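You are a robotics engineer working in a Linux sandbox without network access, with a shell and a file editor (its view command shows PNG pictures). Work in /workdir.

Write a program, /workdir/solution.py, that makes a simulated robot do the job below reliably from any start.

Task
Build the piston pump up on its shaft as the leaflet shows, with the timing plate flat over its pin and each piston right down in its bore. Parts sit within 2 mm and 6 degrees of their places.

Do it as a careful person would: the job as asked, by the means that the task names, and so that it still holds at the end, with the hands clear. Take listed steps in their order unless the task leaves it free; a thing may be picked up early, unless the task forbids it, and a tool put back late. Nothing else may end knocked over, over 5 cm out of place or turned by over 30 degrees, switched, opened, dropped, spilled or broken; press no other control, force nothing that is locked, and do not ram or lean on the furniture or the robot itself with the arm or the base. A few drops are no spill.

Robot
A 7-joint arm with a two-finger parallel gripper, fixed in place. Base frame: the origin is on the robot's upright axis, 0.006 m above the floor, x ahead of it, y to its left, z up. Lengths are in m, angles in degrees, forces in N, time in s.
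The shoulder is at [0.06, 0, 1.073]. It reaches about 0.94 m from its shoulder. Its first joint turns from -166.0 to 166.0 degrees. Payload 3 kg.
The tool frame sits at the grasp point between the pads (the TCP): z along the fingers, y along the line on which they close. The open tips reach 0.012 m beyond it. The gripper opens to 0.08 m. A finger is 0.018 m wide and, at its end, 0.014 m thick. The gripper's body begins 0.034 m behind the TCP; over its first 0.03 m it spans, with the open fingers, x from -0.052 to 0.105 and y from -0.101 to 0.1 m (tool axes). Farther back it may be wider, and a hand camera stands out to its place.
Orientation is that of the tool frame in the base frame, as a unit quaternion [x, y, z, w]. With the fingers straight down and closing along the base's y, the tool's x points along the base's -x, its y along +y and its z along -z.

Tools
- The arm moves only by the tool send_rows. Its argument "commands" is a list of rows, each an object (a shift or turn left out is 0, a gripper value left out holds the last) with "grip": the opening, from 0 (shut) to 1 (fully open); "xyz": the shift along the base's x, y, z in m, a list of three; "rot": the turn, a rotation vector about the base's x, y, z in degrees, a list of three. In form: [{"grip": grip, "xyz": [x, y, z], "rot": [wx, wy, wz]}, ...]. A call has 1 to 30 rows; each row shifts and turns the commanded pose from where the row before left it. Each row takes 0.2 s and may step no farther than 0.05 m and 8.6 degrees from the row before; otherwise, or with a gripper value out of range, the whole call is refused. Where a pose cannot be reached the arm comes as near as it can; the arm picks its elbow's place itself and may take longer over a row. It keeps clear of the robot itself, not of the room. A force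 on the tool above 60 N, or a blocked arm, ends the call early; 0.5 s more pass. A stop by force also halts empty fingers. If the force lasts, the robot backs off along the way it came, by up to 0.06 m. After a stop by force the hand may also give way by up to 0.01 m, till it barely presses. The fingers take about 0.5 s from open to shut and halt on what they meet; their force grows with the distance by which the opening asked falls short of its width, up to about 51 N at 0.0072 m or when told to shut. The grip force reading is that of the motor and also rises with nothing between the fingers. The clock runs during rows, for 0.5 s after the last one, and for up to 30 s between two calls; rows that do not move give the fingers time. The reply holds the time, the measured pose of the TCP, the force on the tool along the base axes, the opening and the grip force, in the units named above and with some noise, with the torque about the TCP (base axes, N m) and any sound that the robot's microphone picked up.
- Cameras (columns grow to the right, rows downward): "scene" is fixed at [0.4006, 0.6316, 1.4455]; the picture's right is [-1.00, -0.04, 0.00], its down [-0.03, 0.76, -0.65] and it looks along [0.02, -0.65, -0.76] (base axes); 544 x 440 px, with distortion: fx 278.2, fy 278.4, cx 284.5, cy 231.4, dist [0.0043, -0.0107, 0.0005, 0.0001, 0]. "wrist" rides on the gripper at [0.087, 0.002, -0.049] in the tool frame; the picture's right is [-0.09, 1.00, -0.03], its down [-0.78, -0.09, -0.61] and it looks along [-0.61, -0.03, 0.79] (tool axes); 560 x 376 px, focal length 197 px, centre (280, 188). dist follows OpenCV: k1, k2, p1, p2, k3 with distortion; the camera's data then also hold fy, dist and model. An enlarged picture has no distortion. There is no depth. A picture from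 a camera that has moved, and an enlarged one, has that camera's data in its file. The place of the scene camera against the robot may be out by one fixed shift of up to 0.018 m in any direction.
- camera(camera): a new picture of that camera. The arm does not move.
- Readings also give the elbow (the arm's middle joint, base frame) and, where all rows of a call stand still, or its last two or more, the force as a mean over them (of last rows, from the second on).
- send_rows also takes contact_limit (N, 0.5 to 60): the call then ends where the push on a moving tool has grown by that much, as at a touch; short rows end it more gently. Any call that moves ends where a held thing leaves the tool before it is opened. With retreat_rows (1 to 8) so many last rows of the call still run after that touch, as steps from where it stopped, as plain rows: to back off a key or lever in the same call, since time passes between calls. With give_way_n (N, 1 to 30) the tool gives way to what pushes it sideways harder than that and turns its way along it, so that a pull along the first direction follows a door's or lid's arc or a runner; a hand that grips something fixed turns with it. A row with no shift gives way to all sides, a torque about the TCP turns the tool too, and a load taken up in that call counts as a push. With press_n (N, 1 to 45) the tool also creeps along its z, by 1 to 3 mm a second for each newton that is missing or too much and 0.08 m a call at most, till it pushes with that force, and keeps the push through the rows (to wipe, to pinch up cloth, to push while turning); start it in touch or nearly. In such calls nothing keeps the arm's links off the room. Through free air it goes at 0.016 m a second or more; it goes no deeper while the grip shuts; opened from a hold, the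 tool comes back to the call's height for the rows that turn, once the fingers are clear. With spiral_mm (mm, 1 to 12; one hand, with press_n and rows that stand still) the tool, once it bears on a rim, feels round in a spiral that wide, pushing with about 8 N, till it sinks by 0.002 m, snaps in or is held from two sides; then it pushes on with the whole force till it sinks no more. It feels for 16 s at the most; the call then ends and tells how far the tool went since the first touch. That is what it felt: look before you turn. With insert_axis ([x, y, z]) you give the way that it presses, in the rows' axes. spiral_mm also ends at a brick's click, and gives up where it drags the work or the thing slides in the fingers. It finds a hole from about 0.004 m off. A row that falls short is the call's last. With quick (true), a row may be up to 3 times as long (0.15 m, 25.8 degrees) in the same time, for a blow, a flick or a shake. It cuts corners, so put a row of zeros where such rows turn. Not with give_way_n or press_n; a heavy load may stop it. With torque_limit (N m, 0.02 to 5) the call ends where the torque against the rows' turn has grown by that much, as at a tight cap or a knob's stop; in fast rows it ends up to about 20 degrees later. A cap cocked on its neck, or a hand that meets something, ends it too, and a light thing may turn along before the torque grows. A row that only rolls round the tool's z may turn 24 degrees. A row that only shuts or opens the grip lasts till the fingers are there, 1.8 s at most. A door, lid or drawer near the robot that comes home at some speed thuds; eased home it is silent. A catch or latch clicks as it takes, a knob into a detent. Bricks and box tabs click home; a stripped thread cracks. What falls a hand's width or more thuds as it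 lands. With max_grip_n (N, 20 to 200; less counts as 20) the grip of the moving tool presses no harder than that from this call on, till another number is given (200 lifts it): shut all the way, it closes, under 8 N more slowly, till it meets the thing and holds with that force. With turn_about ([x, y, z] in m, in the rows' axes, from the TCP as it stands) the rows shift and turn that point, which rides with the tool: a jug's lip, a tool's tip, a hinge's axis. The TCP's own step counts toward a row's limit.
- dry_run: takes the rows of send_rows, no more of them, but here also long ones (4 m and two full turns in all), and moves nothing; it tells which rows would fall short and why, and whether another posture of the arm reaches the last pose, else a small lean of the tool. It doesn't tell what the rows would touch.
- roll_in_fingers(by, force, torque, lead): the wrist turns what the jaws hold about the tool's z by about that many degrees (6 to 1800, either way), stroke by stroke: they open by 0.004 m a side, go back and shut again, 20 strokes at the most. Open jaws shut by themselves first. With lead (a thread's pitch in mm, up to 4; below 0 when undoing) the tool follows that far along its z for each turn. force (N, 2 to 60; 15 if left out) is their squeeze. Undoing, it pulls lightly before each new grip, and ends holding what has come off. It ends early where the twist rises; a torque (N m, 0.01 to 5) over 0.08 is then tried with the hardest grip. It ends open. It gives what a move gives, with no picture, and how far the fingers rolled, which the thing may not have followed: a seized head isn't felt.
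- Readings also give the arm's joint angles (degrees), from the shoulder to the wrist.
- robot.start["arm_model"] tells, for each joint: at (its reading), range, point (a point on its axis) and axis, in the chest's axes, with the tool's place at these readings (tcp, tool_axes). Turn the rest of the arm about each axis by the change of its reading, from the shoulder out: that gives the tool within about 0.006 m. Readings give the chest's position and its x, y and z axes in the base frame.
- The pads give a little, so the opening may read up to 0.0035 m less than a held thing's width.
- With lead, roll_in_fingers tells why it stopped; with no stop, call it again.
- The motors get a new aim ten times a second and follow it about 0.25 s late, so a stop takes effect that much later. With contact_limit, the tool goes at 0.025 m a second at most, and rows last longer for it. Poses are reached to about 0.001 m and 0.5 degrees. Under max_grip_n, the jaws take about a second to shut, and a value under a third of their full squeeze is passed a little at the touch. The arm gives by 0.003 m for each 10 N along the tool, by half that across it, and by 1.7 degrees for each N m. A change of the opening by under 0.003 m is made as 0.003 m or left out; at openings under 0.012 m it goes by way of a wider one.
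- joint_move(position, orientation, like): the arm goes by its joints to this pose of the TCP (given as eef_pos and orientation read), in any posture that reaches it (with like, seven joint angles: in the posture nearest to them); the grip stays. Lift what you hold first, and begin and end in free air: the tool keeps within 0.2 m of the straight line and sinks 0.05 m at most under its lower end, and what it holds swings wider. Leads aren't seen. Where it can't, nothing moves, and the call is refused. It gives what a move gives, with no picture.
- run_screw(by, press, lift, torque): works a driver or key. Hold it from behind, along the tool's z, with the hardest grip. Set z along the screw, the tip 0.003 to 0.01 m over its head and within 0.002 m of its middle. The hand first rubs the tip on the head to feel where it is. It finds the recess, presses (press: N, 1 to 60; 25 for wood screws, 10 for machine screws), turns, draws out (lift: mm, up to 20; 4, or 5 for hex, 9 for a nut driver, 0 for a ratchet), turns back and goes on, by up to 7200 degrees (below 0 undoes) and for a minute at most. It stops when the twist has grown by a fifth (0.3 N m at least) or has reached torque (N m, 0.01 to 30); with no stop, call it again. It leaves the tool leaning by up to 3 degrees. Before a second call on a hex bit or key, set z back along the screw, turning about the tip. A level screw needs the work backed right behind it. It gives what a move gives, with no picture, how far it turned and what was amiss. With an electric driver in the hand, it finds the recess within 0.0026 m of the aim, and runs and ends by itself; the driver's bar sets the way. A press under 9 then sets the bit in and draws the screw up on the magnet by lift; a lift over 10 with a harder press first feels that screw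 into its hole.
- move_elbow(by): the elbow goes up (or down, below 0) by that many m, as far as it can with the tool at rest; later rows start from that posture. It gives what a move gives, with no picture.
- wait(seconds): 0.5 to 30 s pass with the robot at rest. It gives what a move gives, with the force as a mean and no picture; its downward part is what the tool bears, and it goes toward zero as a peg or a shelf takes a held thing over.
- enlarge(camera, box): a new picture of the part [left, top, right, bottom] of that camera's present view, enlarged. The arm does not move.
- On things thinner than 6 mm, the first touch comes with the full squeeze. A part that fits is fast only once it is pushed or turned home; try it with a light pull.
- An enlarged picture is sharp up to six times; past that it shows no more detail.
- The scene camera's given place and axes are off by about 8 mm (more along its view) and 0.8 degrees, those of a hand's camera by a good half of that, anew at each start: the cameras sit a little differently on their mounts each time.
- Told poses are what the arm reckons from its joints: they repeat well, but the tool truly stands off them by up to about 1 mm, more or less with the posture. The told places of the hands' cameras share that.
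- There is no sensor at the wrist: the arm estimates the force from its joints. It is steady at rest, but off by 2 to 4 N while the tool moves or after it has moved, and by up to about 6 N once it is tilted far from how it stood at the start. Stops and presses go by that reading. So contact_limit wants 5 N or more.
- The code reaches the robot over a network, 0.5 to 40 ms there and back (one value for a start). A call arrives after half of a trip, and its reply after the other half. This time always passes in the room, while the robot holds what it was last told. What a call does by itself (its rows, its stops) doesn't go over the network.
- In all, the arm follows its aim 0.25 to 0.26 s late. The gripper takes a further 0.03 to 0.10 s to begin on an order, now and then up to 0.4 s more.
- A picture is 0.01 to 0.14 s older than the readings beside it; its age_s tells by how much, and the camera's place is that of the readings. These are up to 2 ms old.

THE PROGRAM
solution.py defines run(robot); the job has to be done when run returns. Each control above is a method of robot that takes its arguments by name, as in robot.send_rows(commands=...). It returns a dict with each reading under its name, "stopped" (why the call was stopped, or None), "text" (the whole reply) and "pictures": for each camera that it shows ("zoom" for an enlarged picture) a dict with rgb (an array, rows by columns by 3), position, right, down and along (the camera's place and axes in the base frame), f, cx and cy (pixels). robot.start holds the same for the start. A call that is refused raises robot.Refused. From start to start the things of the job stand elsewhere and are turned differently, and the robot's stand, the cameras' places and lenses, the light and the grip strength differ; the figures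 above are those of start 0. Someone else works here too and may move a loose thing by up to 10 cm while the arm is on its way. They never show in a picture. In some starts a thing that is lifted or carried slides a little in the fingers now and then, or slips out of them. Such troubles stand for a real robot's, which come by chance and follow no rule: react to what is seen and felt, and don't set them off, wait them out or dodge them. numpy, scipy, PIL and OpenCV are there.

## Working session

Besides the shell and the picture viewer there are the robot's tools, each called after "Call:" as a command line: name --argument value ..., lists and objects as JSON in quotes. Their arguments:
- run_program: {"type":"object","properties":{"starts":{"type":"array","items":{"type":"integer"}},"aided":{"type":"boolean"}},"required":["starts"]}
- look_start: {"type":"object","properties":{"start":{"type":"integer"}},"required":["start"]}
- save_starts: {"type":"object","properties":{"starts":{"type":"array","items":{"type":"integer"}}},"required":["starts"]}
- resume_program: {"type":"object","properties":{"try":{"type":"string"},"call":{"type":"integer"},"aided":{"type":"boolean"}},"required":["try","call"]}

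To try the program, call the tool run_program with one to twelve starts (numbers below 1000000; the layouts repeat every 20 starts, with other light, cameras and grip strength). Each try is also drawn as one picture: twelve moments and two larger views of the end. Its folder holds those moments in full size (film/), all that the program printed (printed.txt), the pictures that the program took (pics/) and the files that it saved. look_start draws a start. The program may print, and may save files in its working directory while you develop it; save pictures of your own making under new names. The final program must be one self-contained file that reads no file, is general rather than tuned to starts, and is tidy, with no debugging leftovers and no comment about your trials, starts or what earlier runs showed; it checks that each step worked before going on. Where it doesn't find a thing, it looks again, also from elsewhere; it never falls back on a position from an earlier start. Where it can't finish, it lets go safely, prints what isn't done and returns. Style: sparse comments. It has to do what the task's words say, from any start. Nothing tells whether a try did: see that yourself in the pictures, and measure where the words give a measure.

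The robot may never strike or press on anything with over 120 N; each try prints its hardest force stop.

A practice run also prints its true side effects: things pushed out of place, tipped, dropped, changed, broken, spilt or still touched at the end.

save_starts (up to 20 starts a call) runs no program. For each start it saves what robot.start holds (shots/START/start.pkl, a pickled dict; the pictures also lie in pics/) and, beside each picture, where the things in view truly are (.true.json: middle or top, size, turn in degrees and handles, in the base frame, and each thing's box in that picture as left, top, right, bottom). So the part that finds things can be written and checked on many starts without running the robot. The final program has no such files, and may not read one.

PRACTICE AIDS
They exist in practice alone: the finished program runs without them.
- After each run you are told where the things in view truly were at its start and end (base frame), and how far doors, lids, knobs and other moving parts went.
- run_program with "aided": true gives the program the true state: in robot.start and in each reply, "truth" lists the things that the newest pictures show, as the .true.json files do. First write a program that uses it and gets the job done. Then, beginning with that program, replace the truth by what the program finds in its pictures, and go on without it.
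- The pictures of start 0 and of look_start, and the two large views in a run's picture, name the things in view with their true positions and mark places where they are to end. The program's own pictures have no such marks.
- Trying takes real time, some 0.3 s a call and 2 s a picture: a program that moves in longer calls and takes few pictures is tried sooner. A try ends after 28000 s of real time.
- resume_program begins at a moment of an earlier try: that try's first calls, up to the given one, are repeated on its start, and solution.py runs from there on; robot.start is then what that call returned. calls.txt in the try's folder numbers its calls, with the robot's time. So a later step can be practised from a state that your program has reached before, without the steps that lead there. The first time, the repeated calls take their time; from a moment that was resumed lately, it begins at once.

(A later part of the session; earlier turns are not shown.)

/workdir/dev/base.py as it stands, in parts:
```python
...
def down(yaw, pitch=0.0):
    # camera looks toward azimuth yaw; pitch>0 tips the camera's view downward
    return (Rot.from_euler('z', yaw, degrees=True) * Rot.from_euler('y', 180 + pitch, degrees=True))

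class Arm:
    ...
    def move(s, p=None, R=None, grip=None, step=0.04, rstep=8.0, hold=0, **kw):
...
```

Call:
run_program --starts '[0]' --aided true

```text
start 0: the program ran to its end; ended at 4 s after 10 calls; force stops 0; side effects: none; picture: runs/003_start0/film.png
truly, at the start (base frame, m): timing plate middle [0.578, 0.42, 0.753], turned -11.0 degrees; piston barrel middle [0.396, 0.44, 0.761], turned -86.0 degrees; retainer guide middle [0.352, 0.391, 0.749], turned 32.0 degrees; retainer plate middle [0.516, 0.495, 0.752], turned -40.0 degrees; thrust plate middle [0.843, 0.007, 0.753], turned -51.0 degrees; slipper piston middle [0.717, 0.171, 0.768], turned -141.0 degrees; slipper piston middle [0.788, 0.172, 0.768], turned -51.0 degrees; slipper piston middle [0.792, 0.136, 0.768], turned -75.0 degrees; slipper piston middle [0.837, 0.07, 0.768], turned 5.0 degrees; slipper piston middle [0.682, 0.123, 0.768], turned -31.0 degrees; slipper piston middle [0.73, 0.076, 0.768], turned -59.0 degrees; slipper piston middle [0.787, 0.055, 0.768], turned -122.0 degrees
truly, at the end (base frame, m): timing plate middle [0.578, 0.42, 0.753], turned -11.0 degrees; piston barrel middle [0.396, 0.44, 0.761], turned -86.0 degrees; retainer guide middle [0.352, 0.391, 0.749], turned 32.0 degrees; retainer plate middle [0.516, 0.495, 0.752], turned -40.0 degrees; slipper piston middle [0.717, 0.171, 0.768], turned -141.0 degrees; slipper piston middle [0.788, 0.172, 0.768], turned -51.0 degrees; slipper piston middle [0.792, 0.136, 0.768], turned -75.0 degrees; slipper piston middle [0.837, 0.07, 0.768], turned 5.0 degrees; slipper piston middle [0.682, 0.123, 0.768], turned -31.0 degrees; slipper piston middle [0.73, 0.076, 0.768],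 turned -59.0 degrees; slipper piston middle [0.787, 0.055, 0.768], turned -122.0 degrees; port block middle [0.697, 0.318, 0.801], turned -51.0 degrees; piston pump board middle [0.631, 0.264, 0.748], turned -51.0 degrees; leaflet middle [0.894, 0.517, 0.867], turned -67.0 degrees
23, 0.768], 'size': [0.015, 0.015, 0.053], 'yaw': -31.0, 'tilt': 0, 'foot_top_z': [0.742, 0.795]}, {'name': 'slipper piston', 'centre': [0.73, 0.076, 0.768], 'size': [0.015, 0.015, 0.053], 'yaw': -59.0, 'tilt': 0, 'foot_top_z': [0.742, 0.795]}, {'name': 'slipper piston', 'centre': [0.787, 0.055, 0.768], 'size': [0.015, 0.015, 0.053], 'yaw': -122.0, 'tilt': 0, 'foot_top_z': [0.742, 0.795]}, {'name': 'port block', 'centre': [0.697, 0.318, 0.801], 'size': [0.145, 0.116, 0.119], 'yaw': -51.0, 'tilt': 0, 'foot_top_z': [0.742, 0.861]}, {'name': 'piston pump board', 'centre': [0.631, 0.264, 0.748], 'size': [0.772, 0.309, 0.027], 'yaw': -51.0, 'tilt': 0, 'foot_top_z': [0.734, 0.761]}, {'name': 'leaflet', 'centre': [0.894, 0.517, 0.867], 'size': [0.42, 0.193, 0.265], 'yaw': -67.0, 'tilt': 0, 'foot_top_z': [0.734, 1.0]}]
2.00 times; it has an f, cx and cy of its own
dict_keys(['stopped', 'text', '2.00 times; it has an f, cx and cy of its own', 'truth', 'pictures']) {'zoom': {'position': array([0.5733, 0.2236, 1.1165]), 'right': array([-0.5689,  0.8204,  0.0583]), 'down': array([0.4627, 0.2606, 0.8473]), 'along': array([ 0.6799,  0.509 , -0.5278]), 'f': 394.0, 'cx': 280.0, 'cy': 188.0, 'age_s': 0.03, 'rgb': (376, 560, 3)}}
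{'zoom': {'position': array([0.5733, 0.2235, 1.1165]), 'right': array([-0.5689,  0.8204,  0.0583]), 'down': array([0.4626, 0.2605, 0.8474]), 'along': array([ 0.6801,  0.509 , -0.5276]), 'f': 788.1, 'cx': 560.0, 'cy': 376.0, 'age_s': 0.017, 'rgb': (376, 560, 3)}}
time: 4.4
eef_pos: [0.667, 0.2962, 0.9308]
orientation: [-0.333, 0.943, 0.001, 0.002]
wrist_force: [0.9, 0.7, -0.1]
moment: [-0.1, 0.1, -0.05]
grip_width: 0.0801
grasp_force: 0.2
joint angles: [17.2, 30.8, 10.2, 96.8, -6.5, 52.8, -9.1]
elbow: [0.2771, 0.0831, 1.3029]
joints allow a turn about the tool's z of: [140.0, -220.0]
chest position: [0.0001, -0.0001, 1.0728]
chest axes: [[1.0, 0.0, 0.0], [0.0, 1.0, 0.0], [0.0, 0.0, 1.0]]
{'zoom': {'position': array([0.5986, 0.2432, 0.9794]), 'right': array([-0.5553,  0.8311,  0.0286]), 'down': array([0.6638, 0.4222, 0.6174]), 'along': array([ 0.5011,  0.3618, -0.7862]), 'f': 463.0, 'cx': 280.0, 'cy': 206.8, 'age_s': 0.034, 'rgb': (376, 560, 3)}}
{'zoom': {'position': array([0.5986, 0.2433, 0.9793]), 'right': array([-0.5553,  0.8311,  0.0286]), 'down': array([0.6639, 0.4223, 0.6172]), 'along': array([ 0.5009,  0.3618, -0.7863]), 'f': 197.0, 'cx': 280.0, 'cy': 188.0, 'age_s': 0.021, 'rgb': (376, 560, 3)}}
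1.00 times; it has an f, cx and cy of its own
```

```bash
cd /workdir && ls -R runs/003_start0 && cat runs/003_start0/calls.txt && cut -c1-300 runs/003_start0/printed.txt | head -40
```

```text
runs/003_start0:
calls.txt
film
film.png
pics
printed.txt
solution.py

runs/003_start0/film:
00_0s.png
01_0s.png
02_0s.png
03_0s.png
04_0s.png
05_0s.png
06_4s.png
07_4s.png
08_4s.png
09_4s.png
10_4s.png
11_4s.png

runs/003_start0/pics:
000_scene.json
000_scene.png
000_wrist.json
000_wrist.png
002_wrist.json
002_wrist.png
003_zoom.json
003_zoom.png
004_zoom.json
004_zoom.png
005_zoom.json
005_zoom.png
006_zoom.json
006_zoom.png
007_zoom.json
007_zoom.png
009_zoom.json
009_zoom.png
010_zoom.json
010_zoom.png
1 2.7 s send_rows
2 2.7 s camera
3 2.7 s enlarge
4 2.8 s enlarge
5 2.8 s enlarge
6 2.8 s enlarge
7 2.8 s enlarge
8 4.4 s send_rows
9 4.4 s enlarge
10 4.4 s enlarge
[{'name': 'timing plate', 'centre': [0.578, 0.42, 0.753], 'size': [0.055, 0.055, 0.006], 'yaw': -11.0, 'tilt': 0, 'foot_top_z': [0.75, 0.755]}, {'name': 'piston barrel', 'centre': [0.396, 0.44, 0.761], 'size': [0.054, 0.054, 0.039], 'yaw': -86.0, 'tilt': 0, 'foot_top_z': [0.742, 0.781]}, {'name': 'r
time: 2.7
eef_pos: [0.6507, 0.2844, 1.0999]
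orientation: [-0.329, 0.928, 0.059, 0.165]
wrist_force: [0.8, 0.6, 1.9]
moment: [-0.08, -0.05, -0.27]
grip_width: 0.0801
grasp_force: 0.0
joint angles: [12.3, 8.3, 13.1, 110.2, 4.4, 42.3, -16.8]
elbow: [0.178, 0.0449, 1.374]
joints allow a turn about the tool's z of: [130.0, -190.0]
chest position: [0.0002, -0.0001, 1.0728]
chest axes: [[1.0, 0.0001, 0.0], [-0.0001, 1.0, 0.0], [0.0, 0.0, 1.0]]
dict_keys(['stopped', 'text', 'time', 'eef_pos', 'orientation', 'wrist_force', 'moment', 'grip_width', 'grasp_force', 'joint angles', 'elbow', "joints allow a turn about the tool's z of", 'chest position', 'chest axes', 'truth', 'pictures']) dict_keys([])
[{'name': 'timing plate', 'centre': [0.578, 0.42, 0.753], 'size': [0.055, 0.055, 0.006], 'yaw': -11.0, 'tilt': 0, 'foot_top_z': [0.75, 0.755]}, {'name': 'piston barrel', 'centre': [0.396, 0.44, 0.761], 'size': [0.054, 0.054, 0.039], 'yaw': -86.0, 'tilt': 0, 'foot_top_z': [0.742, 0.781]}, {'name': 'r
taken
dict_keys(['stopped', 'text', 'taken', 'truth', 'pictures']) dict_keys(['wrist'])
[{'name': 'timing plate', 'centre': [0.578, 0.42, 0.753], 'size': [0.055, 0.055, 0.006], 'yaw': -11.0, 'tilt': 0, 'foot_top_z': [0.75, 0.755]}, {'name': 'piston barrel', 'centre': [0.396, 0.44, 0.761], 'size': [0.054, 0.054, 0.039], 'yaw': -86.0, 'tilt': 0, 'foot_top_z': [0.742, 0.781]}, {'name': 'r
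2.00 times; it has an f, cx and cy of its own
dict_keys(['stopped', 'text', '2.00 times; it has an f, cx and cy of its own', 'truth', 'pictures']) {'zoom': {'position': array([0.5733, 0.2236, 1.1165]), 'right': array([-0.5689,  0.8204,  0.0583]), 'down': array([0.4627, 0.2606, 0.8473]), 'along': array([ 0.6799,  0.509 , -0.5278]), 'f': 394.0, '
{'zoom': {'position': array([0.5733, 0.2235, 1.1165]), 'right': array([-0.5689,  0.8204,  0.0583]), 'down': array([0.4626, 0.2605, 0.8474]), 'along': array([ 0.6801,  0.509 , -0.5276]), 'f': 788.1, 'cx': 560.0, 'cy': 376.0, 'age_s': 0.017, 'rgb': (376, 560, 3)}}
time: 4.4
eef_pos: [0.667, 0.2962, 0.9308]
orientation: [-0.333, 0.943, 0.001, 0.002]
wrist_force: [0.9, 0.7, -0.1]
moment: [-0.1, 0.1, -0.05]
grip_width: 0.0801
grasp_force: 0.2
joint angles: [17.2, 30.8, 10.2, 96.8, -6.5, 52.8, -9.1]
elbow: [0.2771, 0.0831, 1.3029]
joints allow a turn about the tool's z of: [140.0, -220.0]
chest position: [0.0001, -0.0001, 1.0728]
chest axes: [[1.0, 0.0, 0.0], [0.0, 1.0, 0.0], [0.0, 0.0, 1.0]]
{'zoom': {'position': array([0.5986, 0.2432, 0.9794]), 'right': array([-0.5553,  0.8311,  0.0286]), 'down': array([0.6638, 0.4222, 0.6174]), 'along': array([ 0.5011,  0.3618, -0.7862]), 'f': 463.0, 'cx': 280.0, 'cy': 206.8, 'age_s': 0.034, 'rgb': (376, 560, 3)}}
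{'zoom': {'position': array([0.5986, 0.2433, 0.9793]), 'right': array([-0.5553,  0.8311,  0.0286]), 'down': array([0.6639, 0.4223, 0.6172]), 'along': array([ 0.5009,  0.3618, -0.7863]), 'f': 197.0, 'cx': 280.0, 'cy': 188.0, 'age_s': 0.021, 'rgb': (376, 560, 3)}}
1.00 times; it has an f, cx and cy of its own
```

```bash
cd /workdir && cat > dev/mont.py <<'EOF'
import sys, cv2, numpy as np, glob
# mont.py out cols scale files...
out, cols, sc = sys.argv[1], int(sys.argv[2]), float(sys.argv[3])
ims=[cv2.imread(f) for f in sys.argv[4:]]
h,w=ims[0].shape[:2]
h,w=int(h*sc),int(w*sc)
ims=[cv2.resize(i,(w,h),interpolation=cv2.INTER_CUBIC if sc>1 else cv2.INTER_AREA) for i in ims]
for i,f in zip(ims,sys.argv[4:]): cv2.putText(i,f.split('/')[-1][:-4],(3,12),0,0.4,(0,255,255),1)
while len(ims)%cols: ims.append(np.zeros_like(ims[0]))
cv2.imwrite(out,np.vstack([np.hstack(ims[i:i+cols]) for i in range(0,len(ims),cols)]))
EOF
P=runs/003_start0/pics; python3 dev/mont.py dev/m.png 2 1 $P/002_wrist.png $P/009_zoom.png $P/004_zoom.png $P/005_zoom.png $P/006_zoom.png $P/007_zoom.png
```

```text
(no output)
```

View /workdir/dev/m.png

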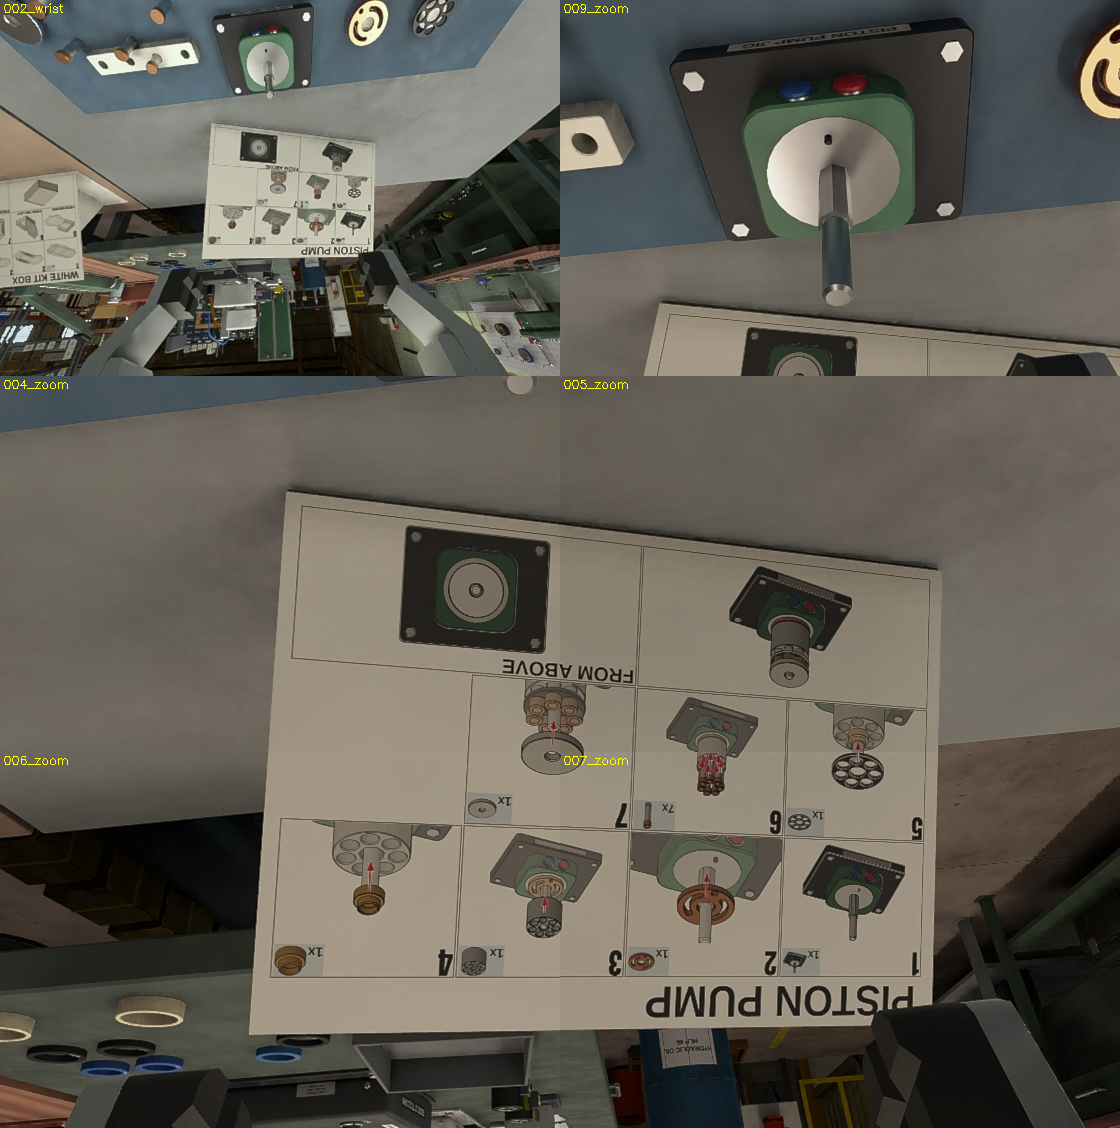

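```bash
cd /workdir && cat >> dev/base.py <<'EOF'

def project(pic, P):
    d = np.asarray(P, float) - pic['position']
    z = d @ pic['along']
    return np.stack([pic['cx'] + pic['f'] * (d @ pic['right']) / z, pic['cy'] + pic['f'] * (d @ pic['down']) / z], -1)

class Eye:
    def __init__(s, arm):
        s.a = arm; st = arm.r.start; w = st['pictures']['wrist']
        R = Rot.from_quat(st['orientation']).as_matrix()
        s.t = R.T @ (w['position'] - st['eef_pos'])
        s.A = np.array([w['right'], w['down'], w['along']]) @ R
        s.f = w['f']; s.log = []
    def now(s):
        l = s.a.last; R = Rot.from_quat(l['orientation']).as_matrix()
        A = s.A @ R.T
        return dict(position=R @ s.t + l['eef_pos'], right=A[0], down=A[1], along=A[2], f=s.f, cx=280., cy=188.)
    def zoom(s, P, size, tag=''):
        c = s.now(); u, v = project(c, P)
        z = (np.asarray(P) - c['position']) @ c['along']
        h = max(376 / 6, min(376, size * s.f / z)); w = h * 560 / 376
        u = np.clip(u, w / 2, 560 - w / 2); v = np.clip(v, h / 2, 376 - h / 2)
        r = s.a.r.enlarge(camera='wrist', box=[float(u - w / 2), float(v - h / 2), float(u + w / 2), float(v + h / 2)])
        p = r['pictures']['zoom']; p['tag'] = tag; p['eef'] = s.a.last['eef_pos']; p['quat'] = s.a.last['orientation']; p['truth'] = r.get('truth')
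        s.log.append(p)
        return p
    def dump(s):
        pickle.dump(s.log, open('log.pkl', 'wb'))
EOF
cat > dev/e2.py <<'EOF'
def run(robot):
    a = Arm(robot); e = Eye(a)
    az = 39.0
    def U(az): return np.array([np.cos(np.radians(az)), np.sin(np.radians(az)), 0])
    u = U(az)
    T = {}
    for t in robot.start['truth']: T.setdefault(t['name'], []).append(np.array(t['centre']))
    L = np.array([0.894, 0.517, 0.867]); lu = U(23); lv = U(-67)
    a.move(L - 0.15*lu + [0,0,0.17], down(23, -5))
    robot.camera(camera='wrist')
    for (dv, dz) in [(-0.15,0.06),(-0.05,0.06),(0.05,0.06),(0.15,0.06),(-0.15,-0.005),(-0.05,-0.005),(0.05,-0.005),(-0.1,-0.08),(0.1,-0.08)]:
        e.zoom(L + dv*lv + [0,0,dz] + lu*dz*0.7, 0.11, 'leaf')
    B = np.array([0.697, 0.318, 0.80])
    a.move(B + [0,0,0.12], down(az, 0))
    e.zoom(B+[0,0,0.02], 0.12, 'block')
    e.zoom(B+[0,0,-0.02], 0.06, 'block')
    e.zoom(B+[0,0,0.04], 0.05, 'block')
    a.move(B + 0.075*u + [0,0,0.10], down(az, 10))
    e.zoom(B+[0,0,-0.02], 0.08, 'block')
    for n, k in [('timing plate',0),('retainer plate',0),('piston barrel',0),('retainer guide',0),('slipper piston',0),('slipper piston',1),('thrust plate',0)]:
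        P = T[n][k]
        a.move([*(P - 0.04*u)[:2], 0.92], down(az, 0))
        a.move(P - 0.04*u + [0,0,0.07], down(az, 0))
        e.zoom(P, 0.07, n)
        a.move(P + 0.075*u + [0,0,0.085], down(az, 10))
        e.zoom(P, 0.08, n)
        a.move([*a.p[:2], 0.92])
    e.dump()
EOF
cat dev/base.py dev/e2.py > solution.py
```

```text
(no output)
```

Call:
run_program --starts '[0]' --aided true

```text
start 0: the program ran to its end; ended at 45 s after 59 calls; force stops 0; side effects: none; picture: runs/004_start0/film.png
truly, at the start (base frame, m): timing plate middle [0.578, 0.42, 0.753], turned -11.0 degrees; piston barrel middle [0.396, 0.44, 0.761], turned -86.0 degrees; retainer guide middle [0.352, 0.391, 0.749], turned 32.0 degrees; retainer plate middle [0.516, 0.495, 0.752], turned -40.0 degrees; thrust plate middle [0.843, 0.007, 0.753], turned -51.0 degrees; slipper piston middle [0.717, 0.171, 0.768], turned -141.0 degrees; slipper piston middle [0.788, 0.172, 0.768], turned -51.0 degrees; slipper piston middle [0.792, 0.136, 0.768], turned -75.0 degrees; slipper piston middle [0.837, 0.07, 0.768], turned 5.0 degrees; slipper piston middle [0.682, 0.123, 0.768], turned -31.0 degrees; slipper piston middle [0.73, 0.076, 0.768], turned -59.0 degrees; slipper piston middle [0.787, 0.055, 0.768], turned -122.0 degrees
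truly, at the end (base frame, m): timing plate middle [0.578, 0.42, 0.753], turned -11.0 degrees; piston barrel middle [0.396, 0.44, 0.761], turned -86.0 degrees; retainer guide middle [0.352, 0.391, 0.749], turned 32.0 degrees; retainer plate middle [0.516, 0.495, 0.752], turned -40.0 degrees; thrust plate middle [0.843, 0.007, 0.753], turned -51.0 degrees; slipper piston middle [0.717, 0.171, 0.768], turned -141.0 degrees; slipper piston middle [0.788, 0.172, 0.768], turned -51.0 degrees; slipper piston middle [0.792, 0.136, 0.768], turned -75.0 degrees; slipper piston middle [0.837, 0.07, 0.768], turned 5.0 degrees; slipper piston middle [0.682, 0.123, 0.768], turned -31.0 degrees; slipper piston middle [0.73, 0.076, 0.768], turned -59.0 degrees; slipper piston middle [0.787, 0.055, 0.768], turned -122.0 degrees; piston pump board middle [0.631, 0.264, 0.748], turned -51.0 degrees; port block middle [0.697, 0.318, 0.801], turned -51.0 degrees
```

```bash
cd /workdir && ls runs/004_start0 && cat > dev/lm.py <<'EOF'
import sys, cv2, numpy as np, pickle
# lm.py log cols scale idx...   (pictures turned upright)
log=pickle.load(open(sys.argv[1],'rb')); cols=int(sys.argv[2]); sc=float(sys.argv[3])
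idx=[]
for a in sys.argv[4:]:
    if '-' in a: i,j=a.split('-'); idx+=list(range(int(i),min(int(j)+1,len(log))))
    else: idx.append(int(a))
ims=[]
for i in idx:
    im=cv2.resize(log[i]['rgb'][::-1,::-1,::-1].copy(),None,fx=sc,fy=sc,interpolation=cv2.INTER_CUBIC if sc>1 else cv2.INTER_AREA)
    cv2.putText(im,f"{i} {log[i].get('tag','')}",(3,12),0,0.4,(0,255,255),1); ims.append(im)
while len(ims)%cols: ims.append(np.zeros_like(ims[0]))
cv2.imwrite('/workdir/dev/m.png',np.vstack([np.hstack(ims[i:i+cols]) for i in range(0,len(ims),cols)]))
EOF
python3 dev/lm.py runs/004_start0/log.pkl 3 1 0-8
```

```text
calls.txt
film
film.png
log.pkl
pics
printed.txt
solution.py
```

View /workdir/dev/m.png

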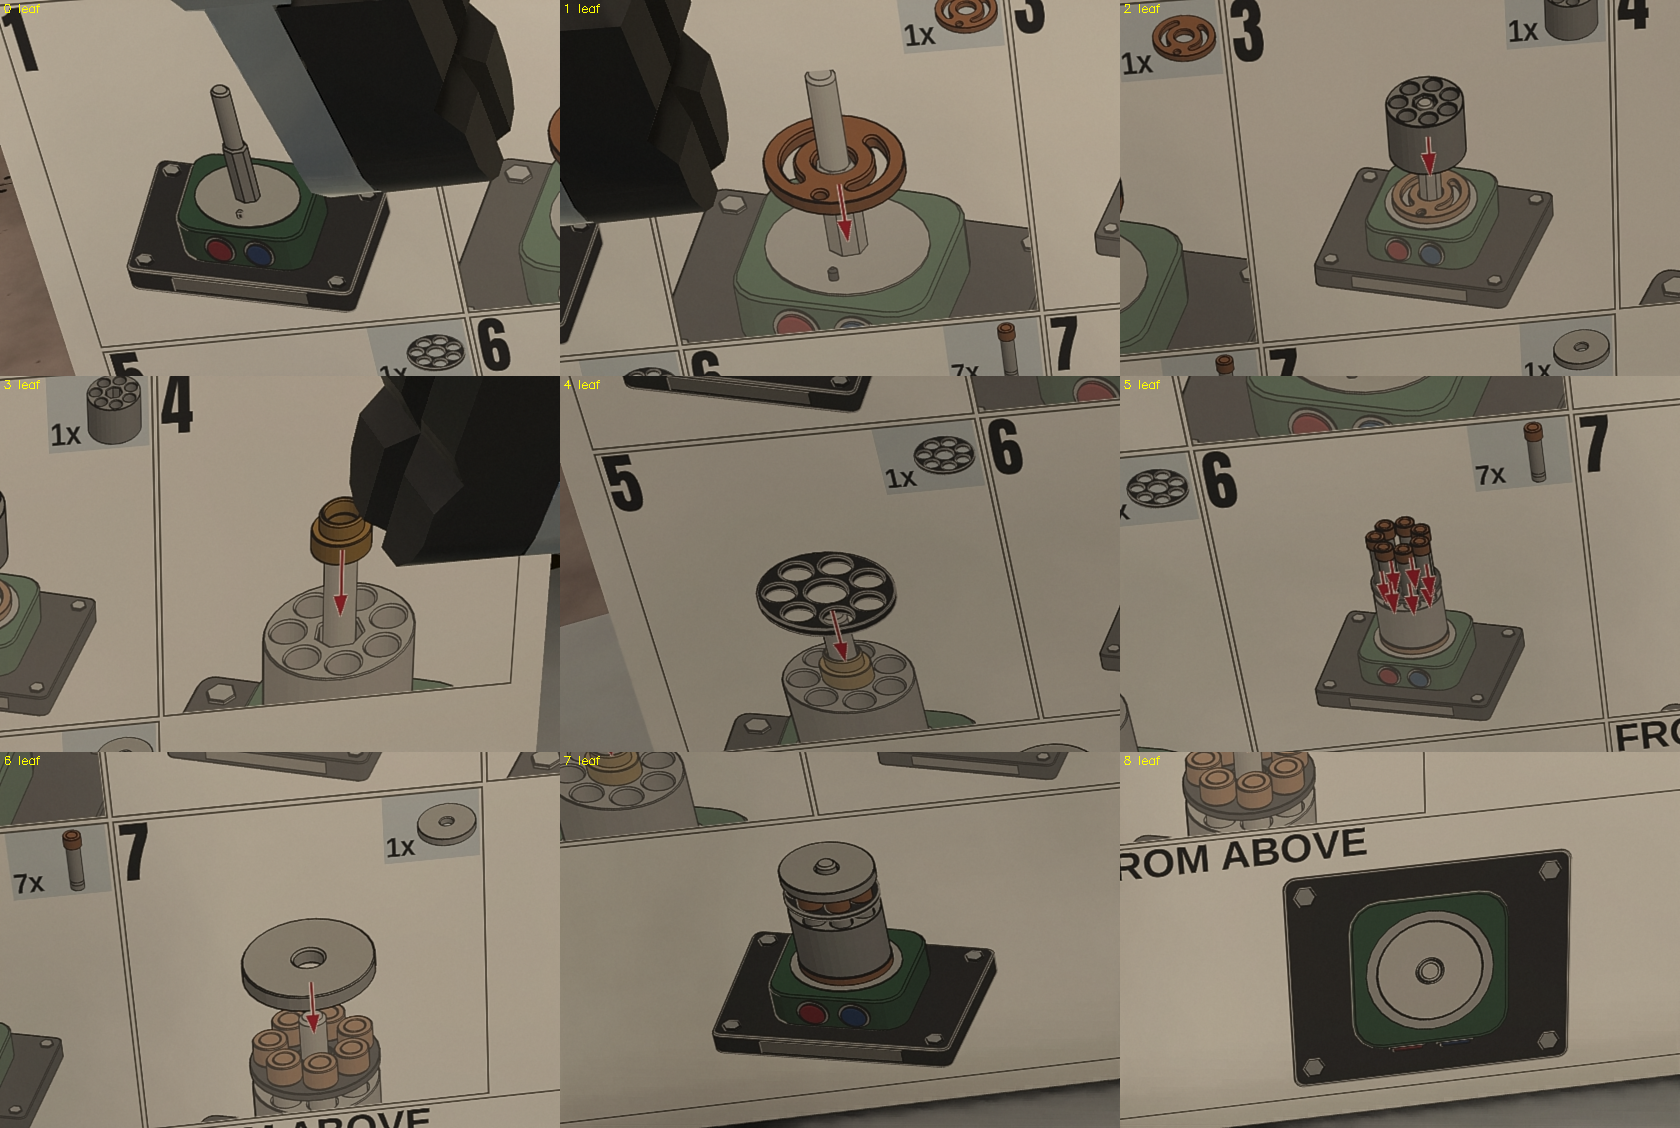

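```bash
cd /workdir && python3 dev/lm.py runs/004_start0/log.pkl 3 1 9-17; cp dev/m.png dev/m1.png; python3 dev/lm.py runs/004_start0/log.pkl 3 1 18-26
```

```text
(no output)
```

View /workdir/dev/m1.png

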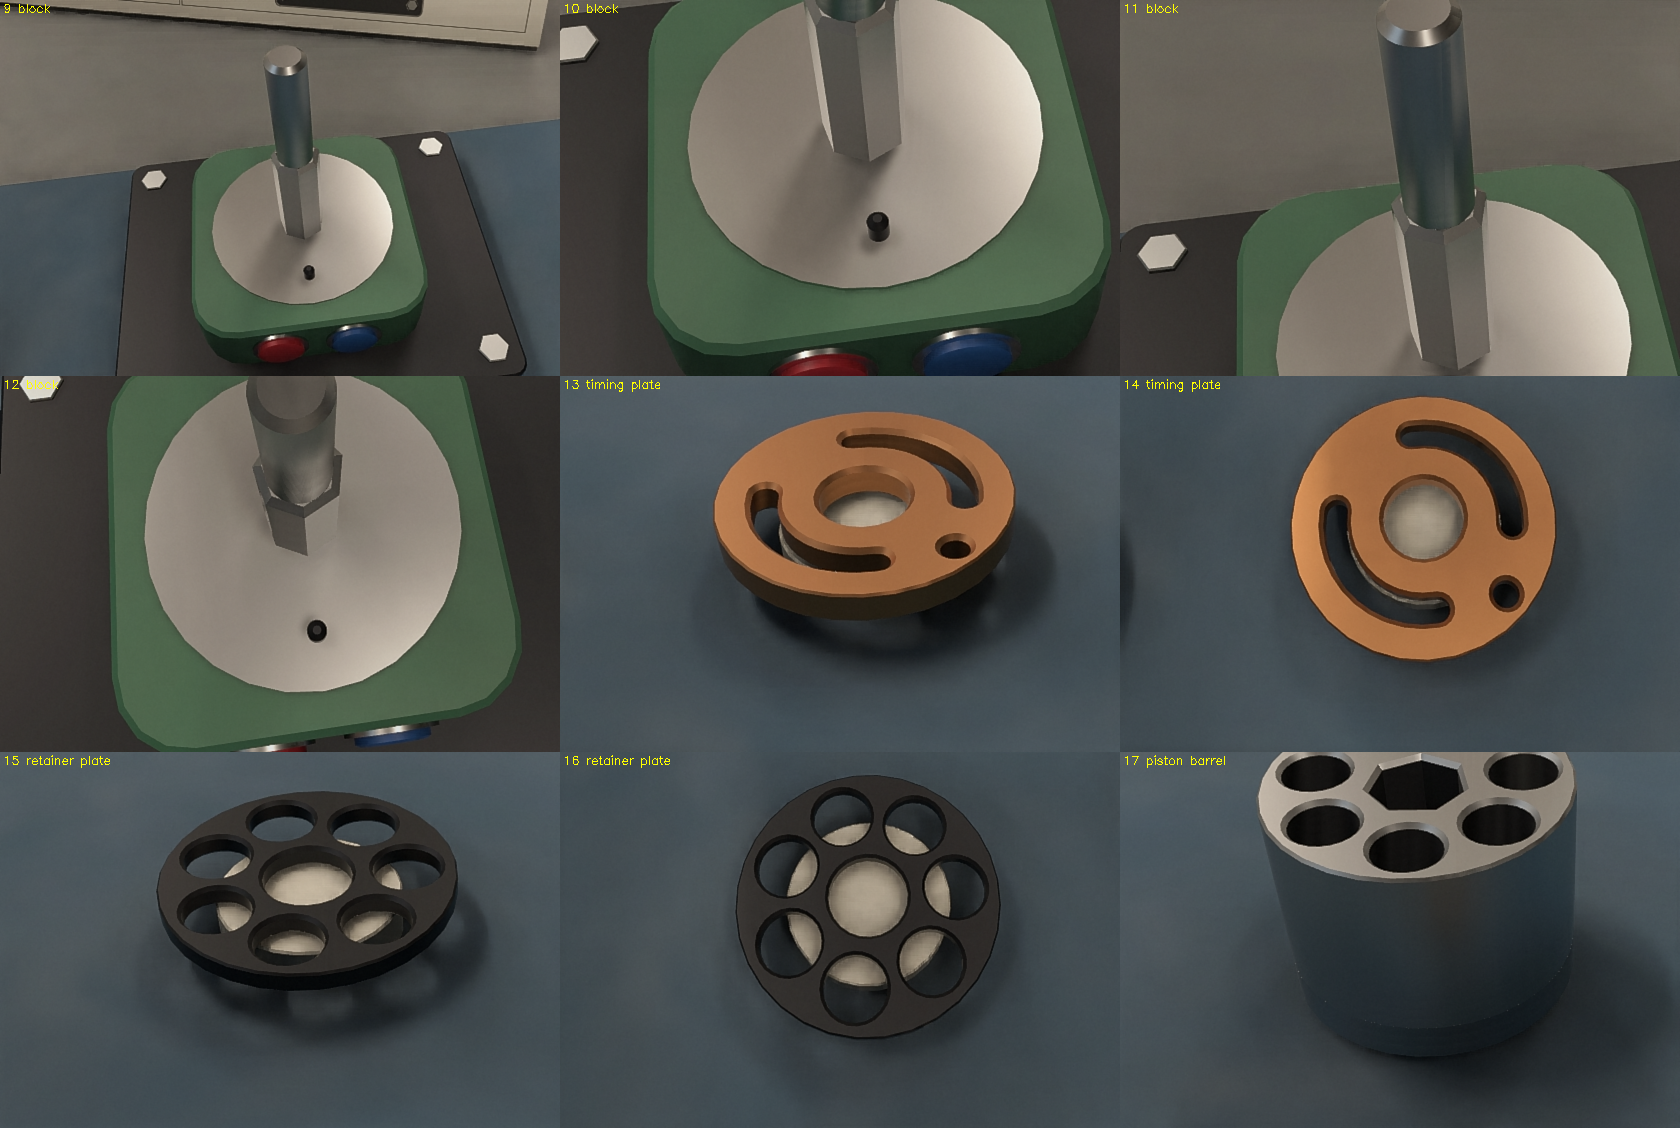

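View /workdir/dev/m.png

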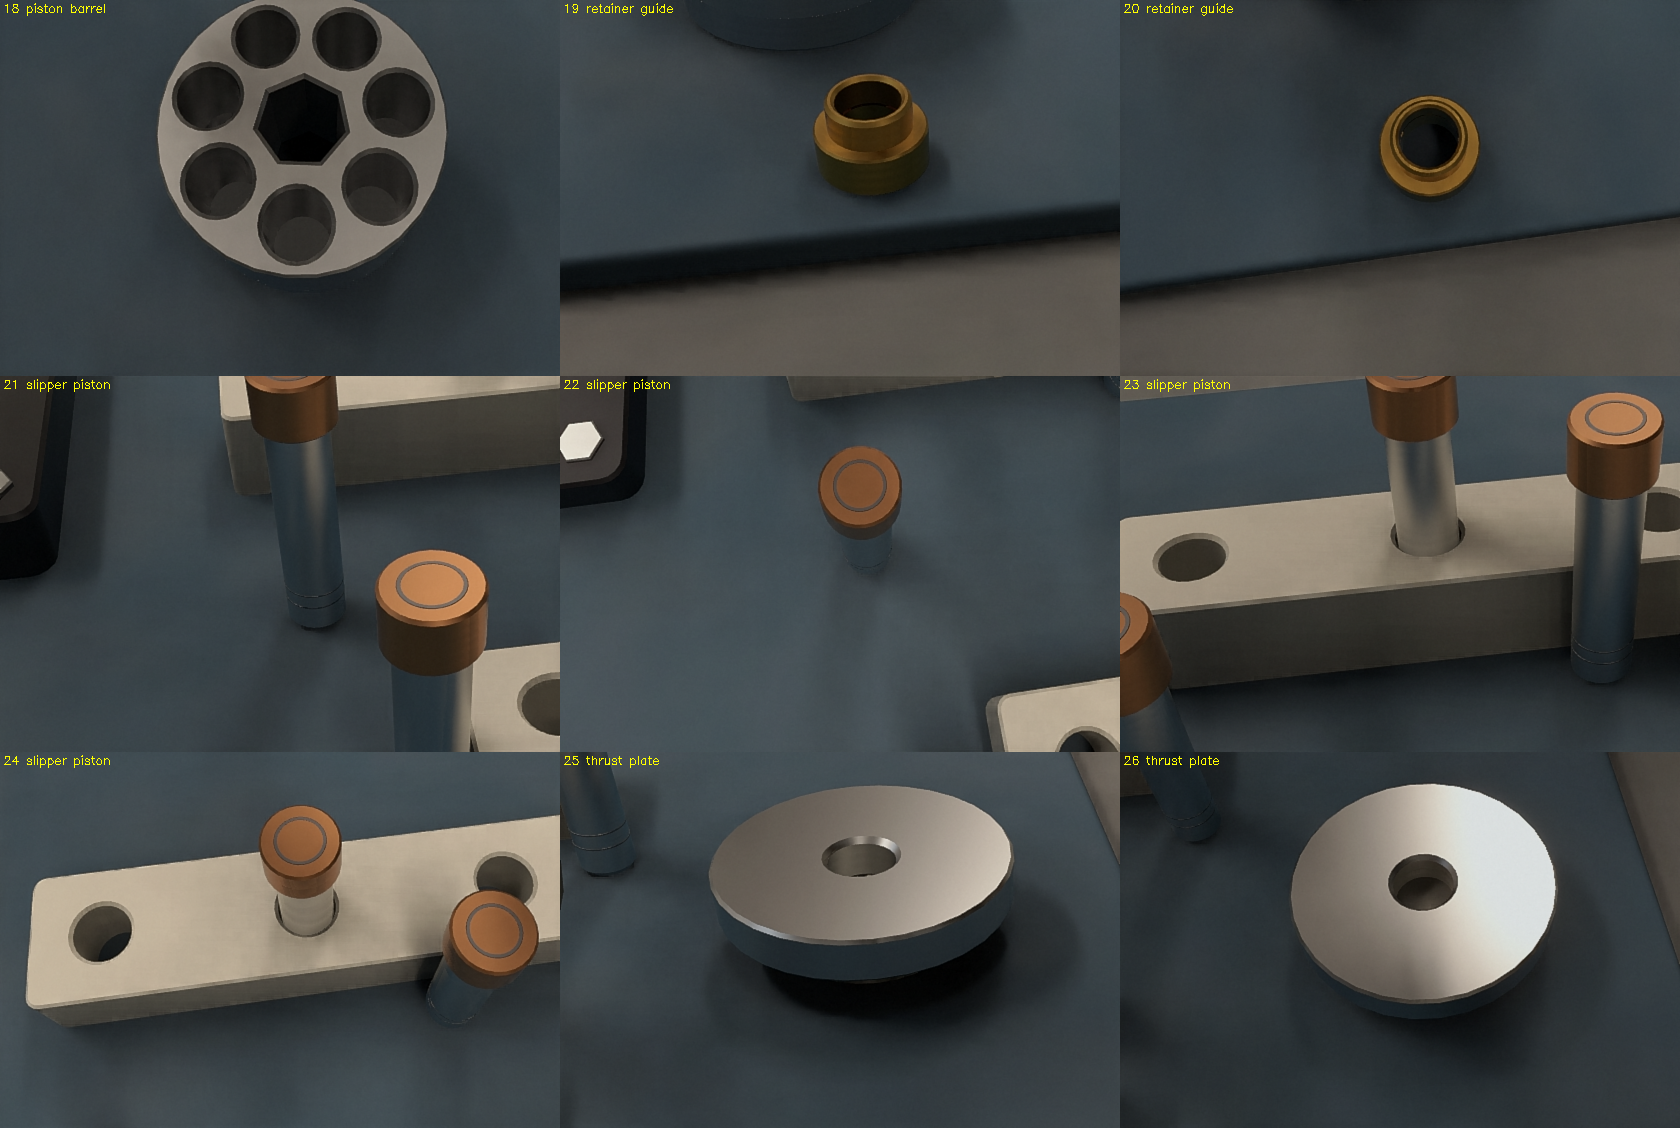

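```bash
cd /workdir && cat > dev/e3.py <<'EOF'
def run(robot):
    a = Arm(robot); e = Eye(a)
    az = 39.0
    def U(az): return np.array([np.cos(np.radians(az)), np.sin(np.radians(az)), 0])
    sc = robot.start['pictures']['scene']
    def szoom(P, size, tag):
        u, v = project(sc, P); z = (np.asarray(P) - sc['position']) @ sc['along']
        h = max(440/6, size * sc['f'] / z); w = h * 544 / 440
        u = np.clip(u, w / 2, 544 - w / 2); v = np.clip(v, h / 2, 440 - h / 2)
        p = robot.enlarge(camera='scene', box=[float(u - w / 2), float(v - h / 2), float(u + w / 2), float(v + h / 2)])['pictures']['zoom']
        p['tag'] = tag; p['eef'] = a.last['eef_pos']; p['quat'] = a.last['orientation']; S.append(p)
    S = []
    P = np.array([0.45, 0.28, 1.25])
    d = P - sc['position']; d /= np.linalg.norm(d)
    y = d; z = np.array([0,0,-1.]); z -= (z@y)*y; z /= np.linalg.norm(z)
    y = -y
    R = Rot.from_matrix(np.array([np.cross(y, z), y, z]).T)
    a.move(P, R)
    szoom(P - 0.06*z + 0.03*np.cross(y,z), 0.2, 'side')
    szoom(P - 0.01*z, 0.08, 'side')
    a.move(P, R * Rot.from_euler('z', 90, degrees=True))
    szoom(P - 0.05*z, 0.2, 'front')
    a.move(grip=0.2, hold=3)
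    szoom(P - 0.01*z, 0.08, 'front')
    print(a.last['text'])
    e.zoom(P, 0.05, 'fingers')
    a.move(grip=0.0, hold=3)
    print(a.last['text'])
    e.zoom(P, 0.05, 'fingers')
    a.move(grip=1.0, hold=3)
    pickle.dump(S, open('slog.pkl', 'wb'))
    B = np.array([0.697, 0.318, 0.775])
    for dyaw, pitch, back, h in [(0,0,0,0.15),(60,0,0,0.15),(-60,0,0,0.15),(-110,0,0,0.15),(0,0,0.04,0.11),(0,0,-0.06,0.12),(0,25,0.0,0.12),(0,45,0.02,0.11),(40,45,0.02,0.11),(-40,45,0.02,0.11),(0,0,0,0.25)]:
        a.move(B - back*U(az+dyaw) + [0,0,h], down(az+dyaw, -pitch * -1), hold=1)
        print(dyaw, pitch, a.last['joint angles'], np.round(a.last['eef_pos'] - a.p, 4), np.round((Rot.from_quat(a.last['orientation'])*a.R.inv()).as_rotvec(degrees=True),2), a.last['wrist_force'])
        e.zoom(B + [0,0,0.02], 0.14, 'cal')
    e.dump()
EOF
cat dev/base.py dev/e3.py > solution.py
```

```text
(no output)
```

Call:
run_program --starts '[0]' --aided true

```text
start 0: the program ran to its end; ended at 36 s after 33 calls; force stops 0; side effects: none; picture: runs/005_start0/film.png
truly, at the start (base frame, m): timing plate middle [0.578, 0.42, 0.753], turned -11.0 degrees; piston barrel middle [0.396, 0.44, 0.761], turned -86.0 degrees; retainer guide middle [0.352, 0.391, 0.749], turned 32.0 degrees; retainer plate middle [0.516, 0.495, 0.752], turned -40.0 degrees; thrust plate middle [0.843, 0.007, 0.753], turned -51.0 degrees; slipper piston middle [0.717, 0.171, 0.768], turned -141.0 degrees; slipper piston middle [0.788, 0.172, 0.768], turned -51.0 degrees; slipper piston middle [0.792, 0.136, 0.768], turned -75.0 degrees; slipper piston middle [0.837, 0.07, 0.768], turned 5.0 degrees; slipper piston middle [0.682, 0.123, 0.768], turned -31.0 degrees; slipper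 piston middle [0.73, 0.076, 0.768], turned -59.0 degrees; slipper piston middle [0.787, 0.055, 0.768], turned -122.0 degrees
truly, at the end (base frame, m): timing plate middle [0.578, 0.42, 0.753], turned -11.0 degrees; piston barrel middle [0.396, 0.44, 0.761], turned -86.0 degrees; retainer guide middle [0.352, 0.391, 0.749], turned 32.0 degrees; retainer plate middle [0.516, 0.495, 0.752], turned -40.0 degrees; slipper piston middle [0.717, 0.171, 0.768], turned -141.0 degrees; slipper piston middle [0.682, 0.123, 0.768], turned -31.0 degrees; slipper piston middle [0.73, 0.076, 0.768], turned -59.0 degrees; port block middle [0.697, 0.318, 0.801], turned -51.0 degrees; piston pump board middle [0.631, 0.264, 0.748], turned -51.0 degrees; leaflet middle [0.894, 0.517, 0.867], turned -67.0 degrees
time: 7.1
eef_pos: [0.4496, 0.2798, 1.2507]
orientation: [0.635, 0.73, 0.165, -0.188]
wrist_force: [1.5, 1.7, 1.8]
mean force: [1.57, 1.68, 1.82]
moment: [-0.04, 0.06, -0.15]
grip_width: 0.0156
grasp_force: 0.0
joint angles: [2.1, -22.5, 18.9, 118.8, 36.2, 78.2, 95.9]
elbow: [0.01, 0.0249, 1.3951]
joints allow a turn about the tool's z of: [20.0, -320.0]
chest position: [0.0001, -0.0001, 1.0728]
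chest axes: [[1.0, 0.0, 0.0], [0.0, 1.0, 0.0], [0.0, 0.0, 1.0]]
time: 8.7
eef_pos: [0.4496, 0.2798, 1.2506]
orientation: [0.635, 0.73, 0.165, -0.188]
wrist_force: [1.6, 1.7, 1.8]
mean force: [1.58, 1.68, 1.82]
moment: [-0.04, 0.07, -0.14]
grip_width: 0.0
grasp_force: 39.5
joint angles: [2.1, -22.5, 18.9, 118.8, 36.2, 78.2, 95.9]
elbow: [0.01, 0.0249, 1.3951]
joints allow a turn about the tool's z of: [20.0, -320.0]
chest position: [0.0001, -0.0001, 1.0728]
chest axes: [[1.0, 0.0, 0.0], [0.0, 1.0, 0.0], [0.0, 0.0, 1.0]]
0 0 [10.7, 39.2, 20.2, 85.6, -14.8, 58.0, -4.5] [-0.0006  0.0001  0.0005] [0.07 0.15 0.15] [0.3, 0.5, 0.9]
60 0 [2.3, 41.7, 31.4, 85.4, -23.8, 59.4, -59.4] [-0.001   0.0002  0.0004] [ 0.01 -0.16 -0.24] [-0.4, 0.3, 0.5]
-60 0 [18.6, 37.6, 10.0, 86.0, -6.9, 56.9, 51.2] [-0.001   0.0003  0.0013] [0.25 0.07 0.13] [0.5, -0.1, 0.2]
-110 0 [26.1, 37.2, 0.7, 86.2, -0.8, 56.5, 98.2] [-0.0013  0.0004  0.0005] [-0.13 -0.19 -0.04] [1.1, 0.3, -0.6]
0 0 [7.6, 35.9, 20.8, 97.9, -15.9, 49.0, -3.6] [-0.0003  0.0004  0.0004] [ 0.15 -0.07 -0.1 ] [-0.1, -0.4, 0.2]
0 0 [16.0, 54.4, 18.9, 63.2, -16.7, 64.9, -4.4] [-0.0007  0.0004 -0.0002] [ 0.11  0.04 -0.1 ] [-0.1, -0.1, 0.2]
0 25 [23.0, 68.6, 14.7, 33.4, -17.1, 103.5, -7.8] [-0.0006  0.0006 -0.0003] [ 0.32 -0.15 -0.05] [1.2, 0.1, -1.3]
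0 45 [24.4, 72.4, 14.0, 26.1, -17.2, 107.2, -8.7] [0.014  0.0131 0.0102] [ 12.36 -15.27  -0.09] [0.2, -0.5, -3.4]
40 45 [23.4, 55.6, 13.1, 58.3, -29.0, 86.3, -39.6] [0.014  0.0127 0.0105] [19.19 -3.83  0.15] [0.3, -2.3, -0.6]
-40 45 [25.7, 73.2, 11.1, 24.5, -16.2, 107.1, -12.9] [0.0214 0.0007 0.0095] [  7.19 -19.2   43.37] [0.6, -2.0, -1.8]
0 0 [3.9, 24.8, 25.5, 101.4, -41.5, 32.3, -20.0] [0.0206 0.0011 0.0104] [ -7.79 -30.66  35.75] [-0.4, -1.2, 2.3]
```

```bash
cd /workdir && python3 - <<'EOF'
import pickle, numpy as np, cv2
exec(open('dev/base.py').read())
S=pickle.load(open('runs/005_start0/slog.pkl','rb'))
L=pickle.load(open('runs/005_start0/log.pkl','rb'))
ims=[]
for i,p in enumerate(S):
    im=cv2.resize(p['rgb'][:,:,::-1],None,fx=1.4,fy=1.4,interpolation=cv2.INTER_CUBIC)
    R=Rot.from_quat(p['quat'])
    for a in np.arange(-0.06,0.121,0.01):
        for z in np.arange(-0.15,0.021,0.01):
            q=[a,0,z] if i<2 else [0,a,z]
            u=project(p,R.apply(q)+p['eef'])*1.4
            cv2.circle(im,(int(u[0]),int(u[1])),2 if abs(a)+abs(z)<1e-6 else 0,(0,0,255),-1)
    ims.append(im)
h,w=ims[0].shape[:2]
cv2.imwrite('dev/m.png',np.vstack([np.hstack(ims[:2]),np.hstack(ims[2:]),np.hstack([cv2.resize(l['rgb'][:,:,::-1],(w,w*376//560)) for l in L[:2]])]))
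EOF
```

```text
(no output)
```

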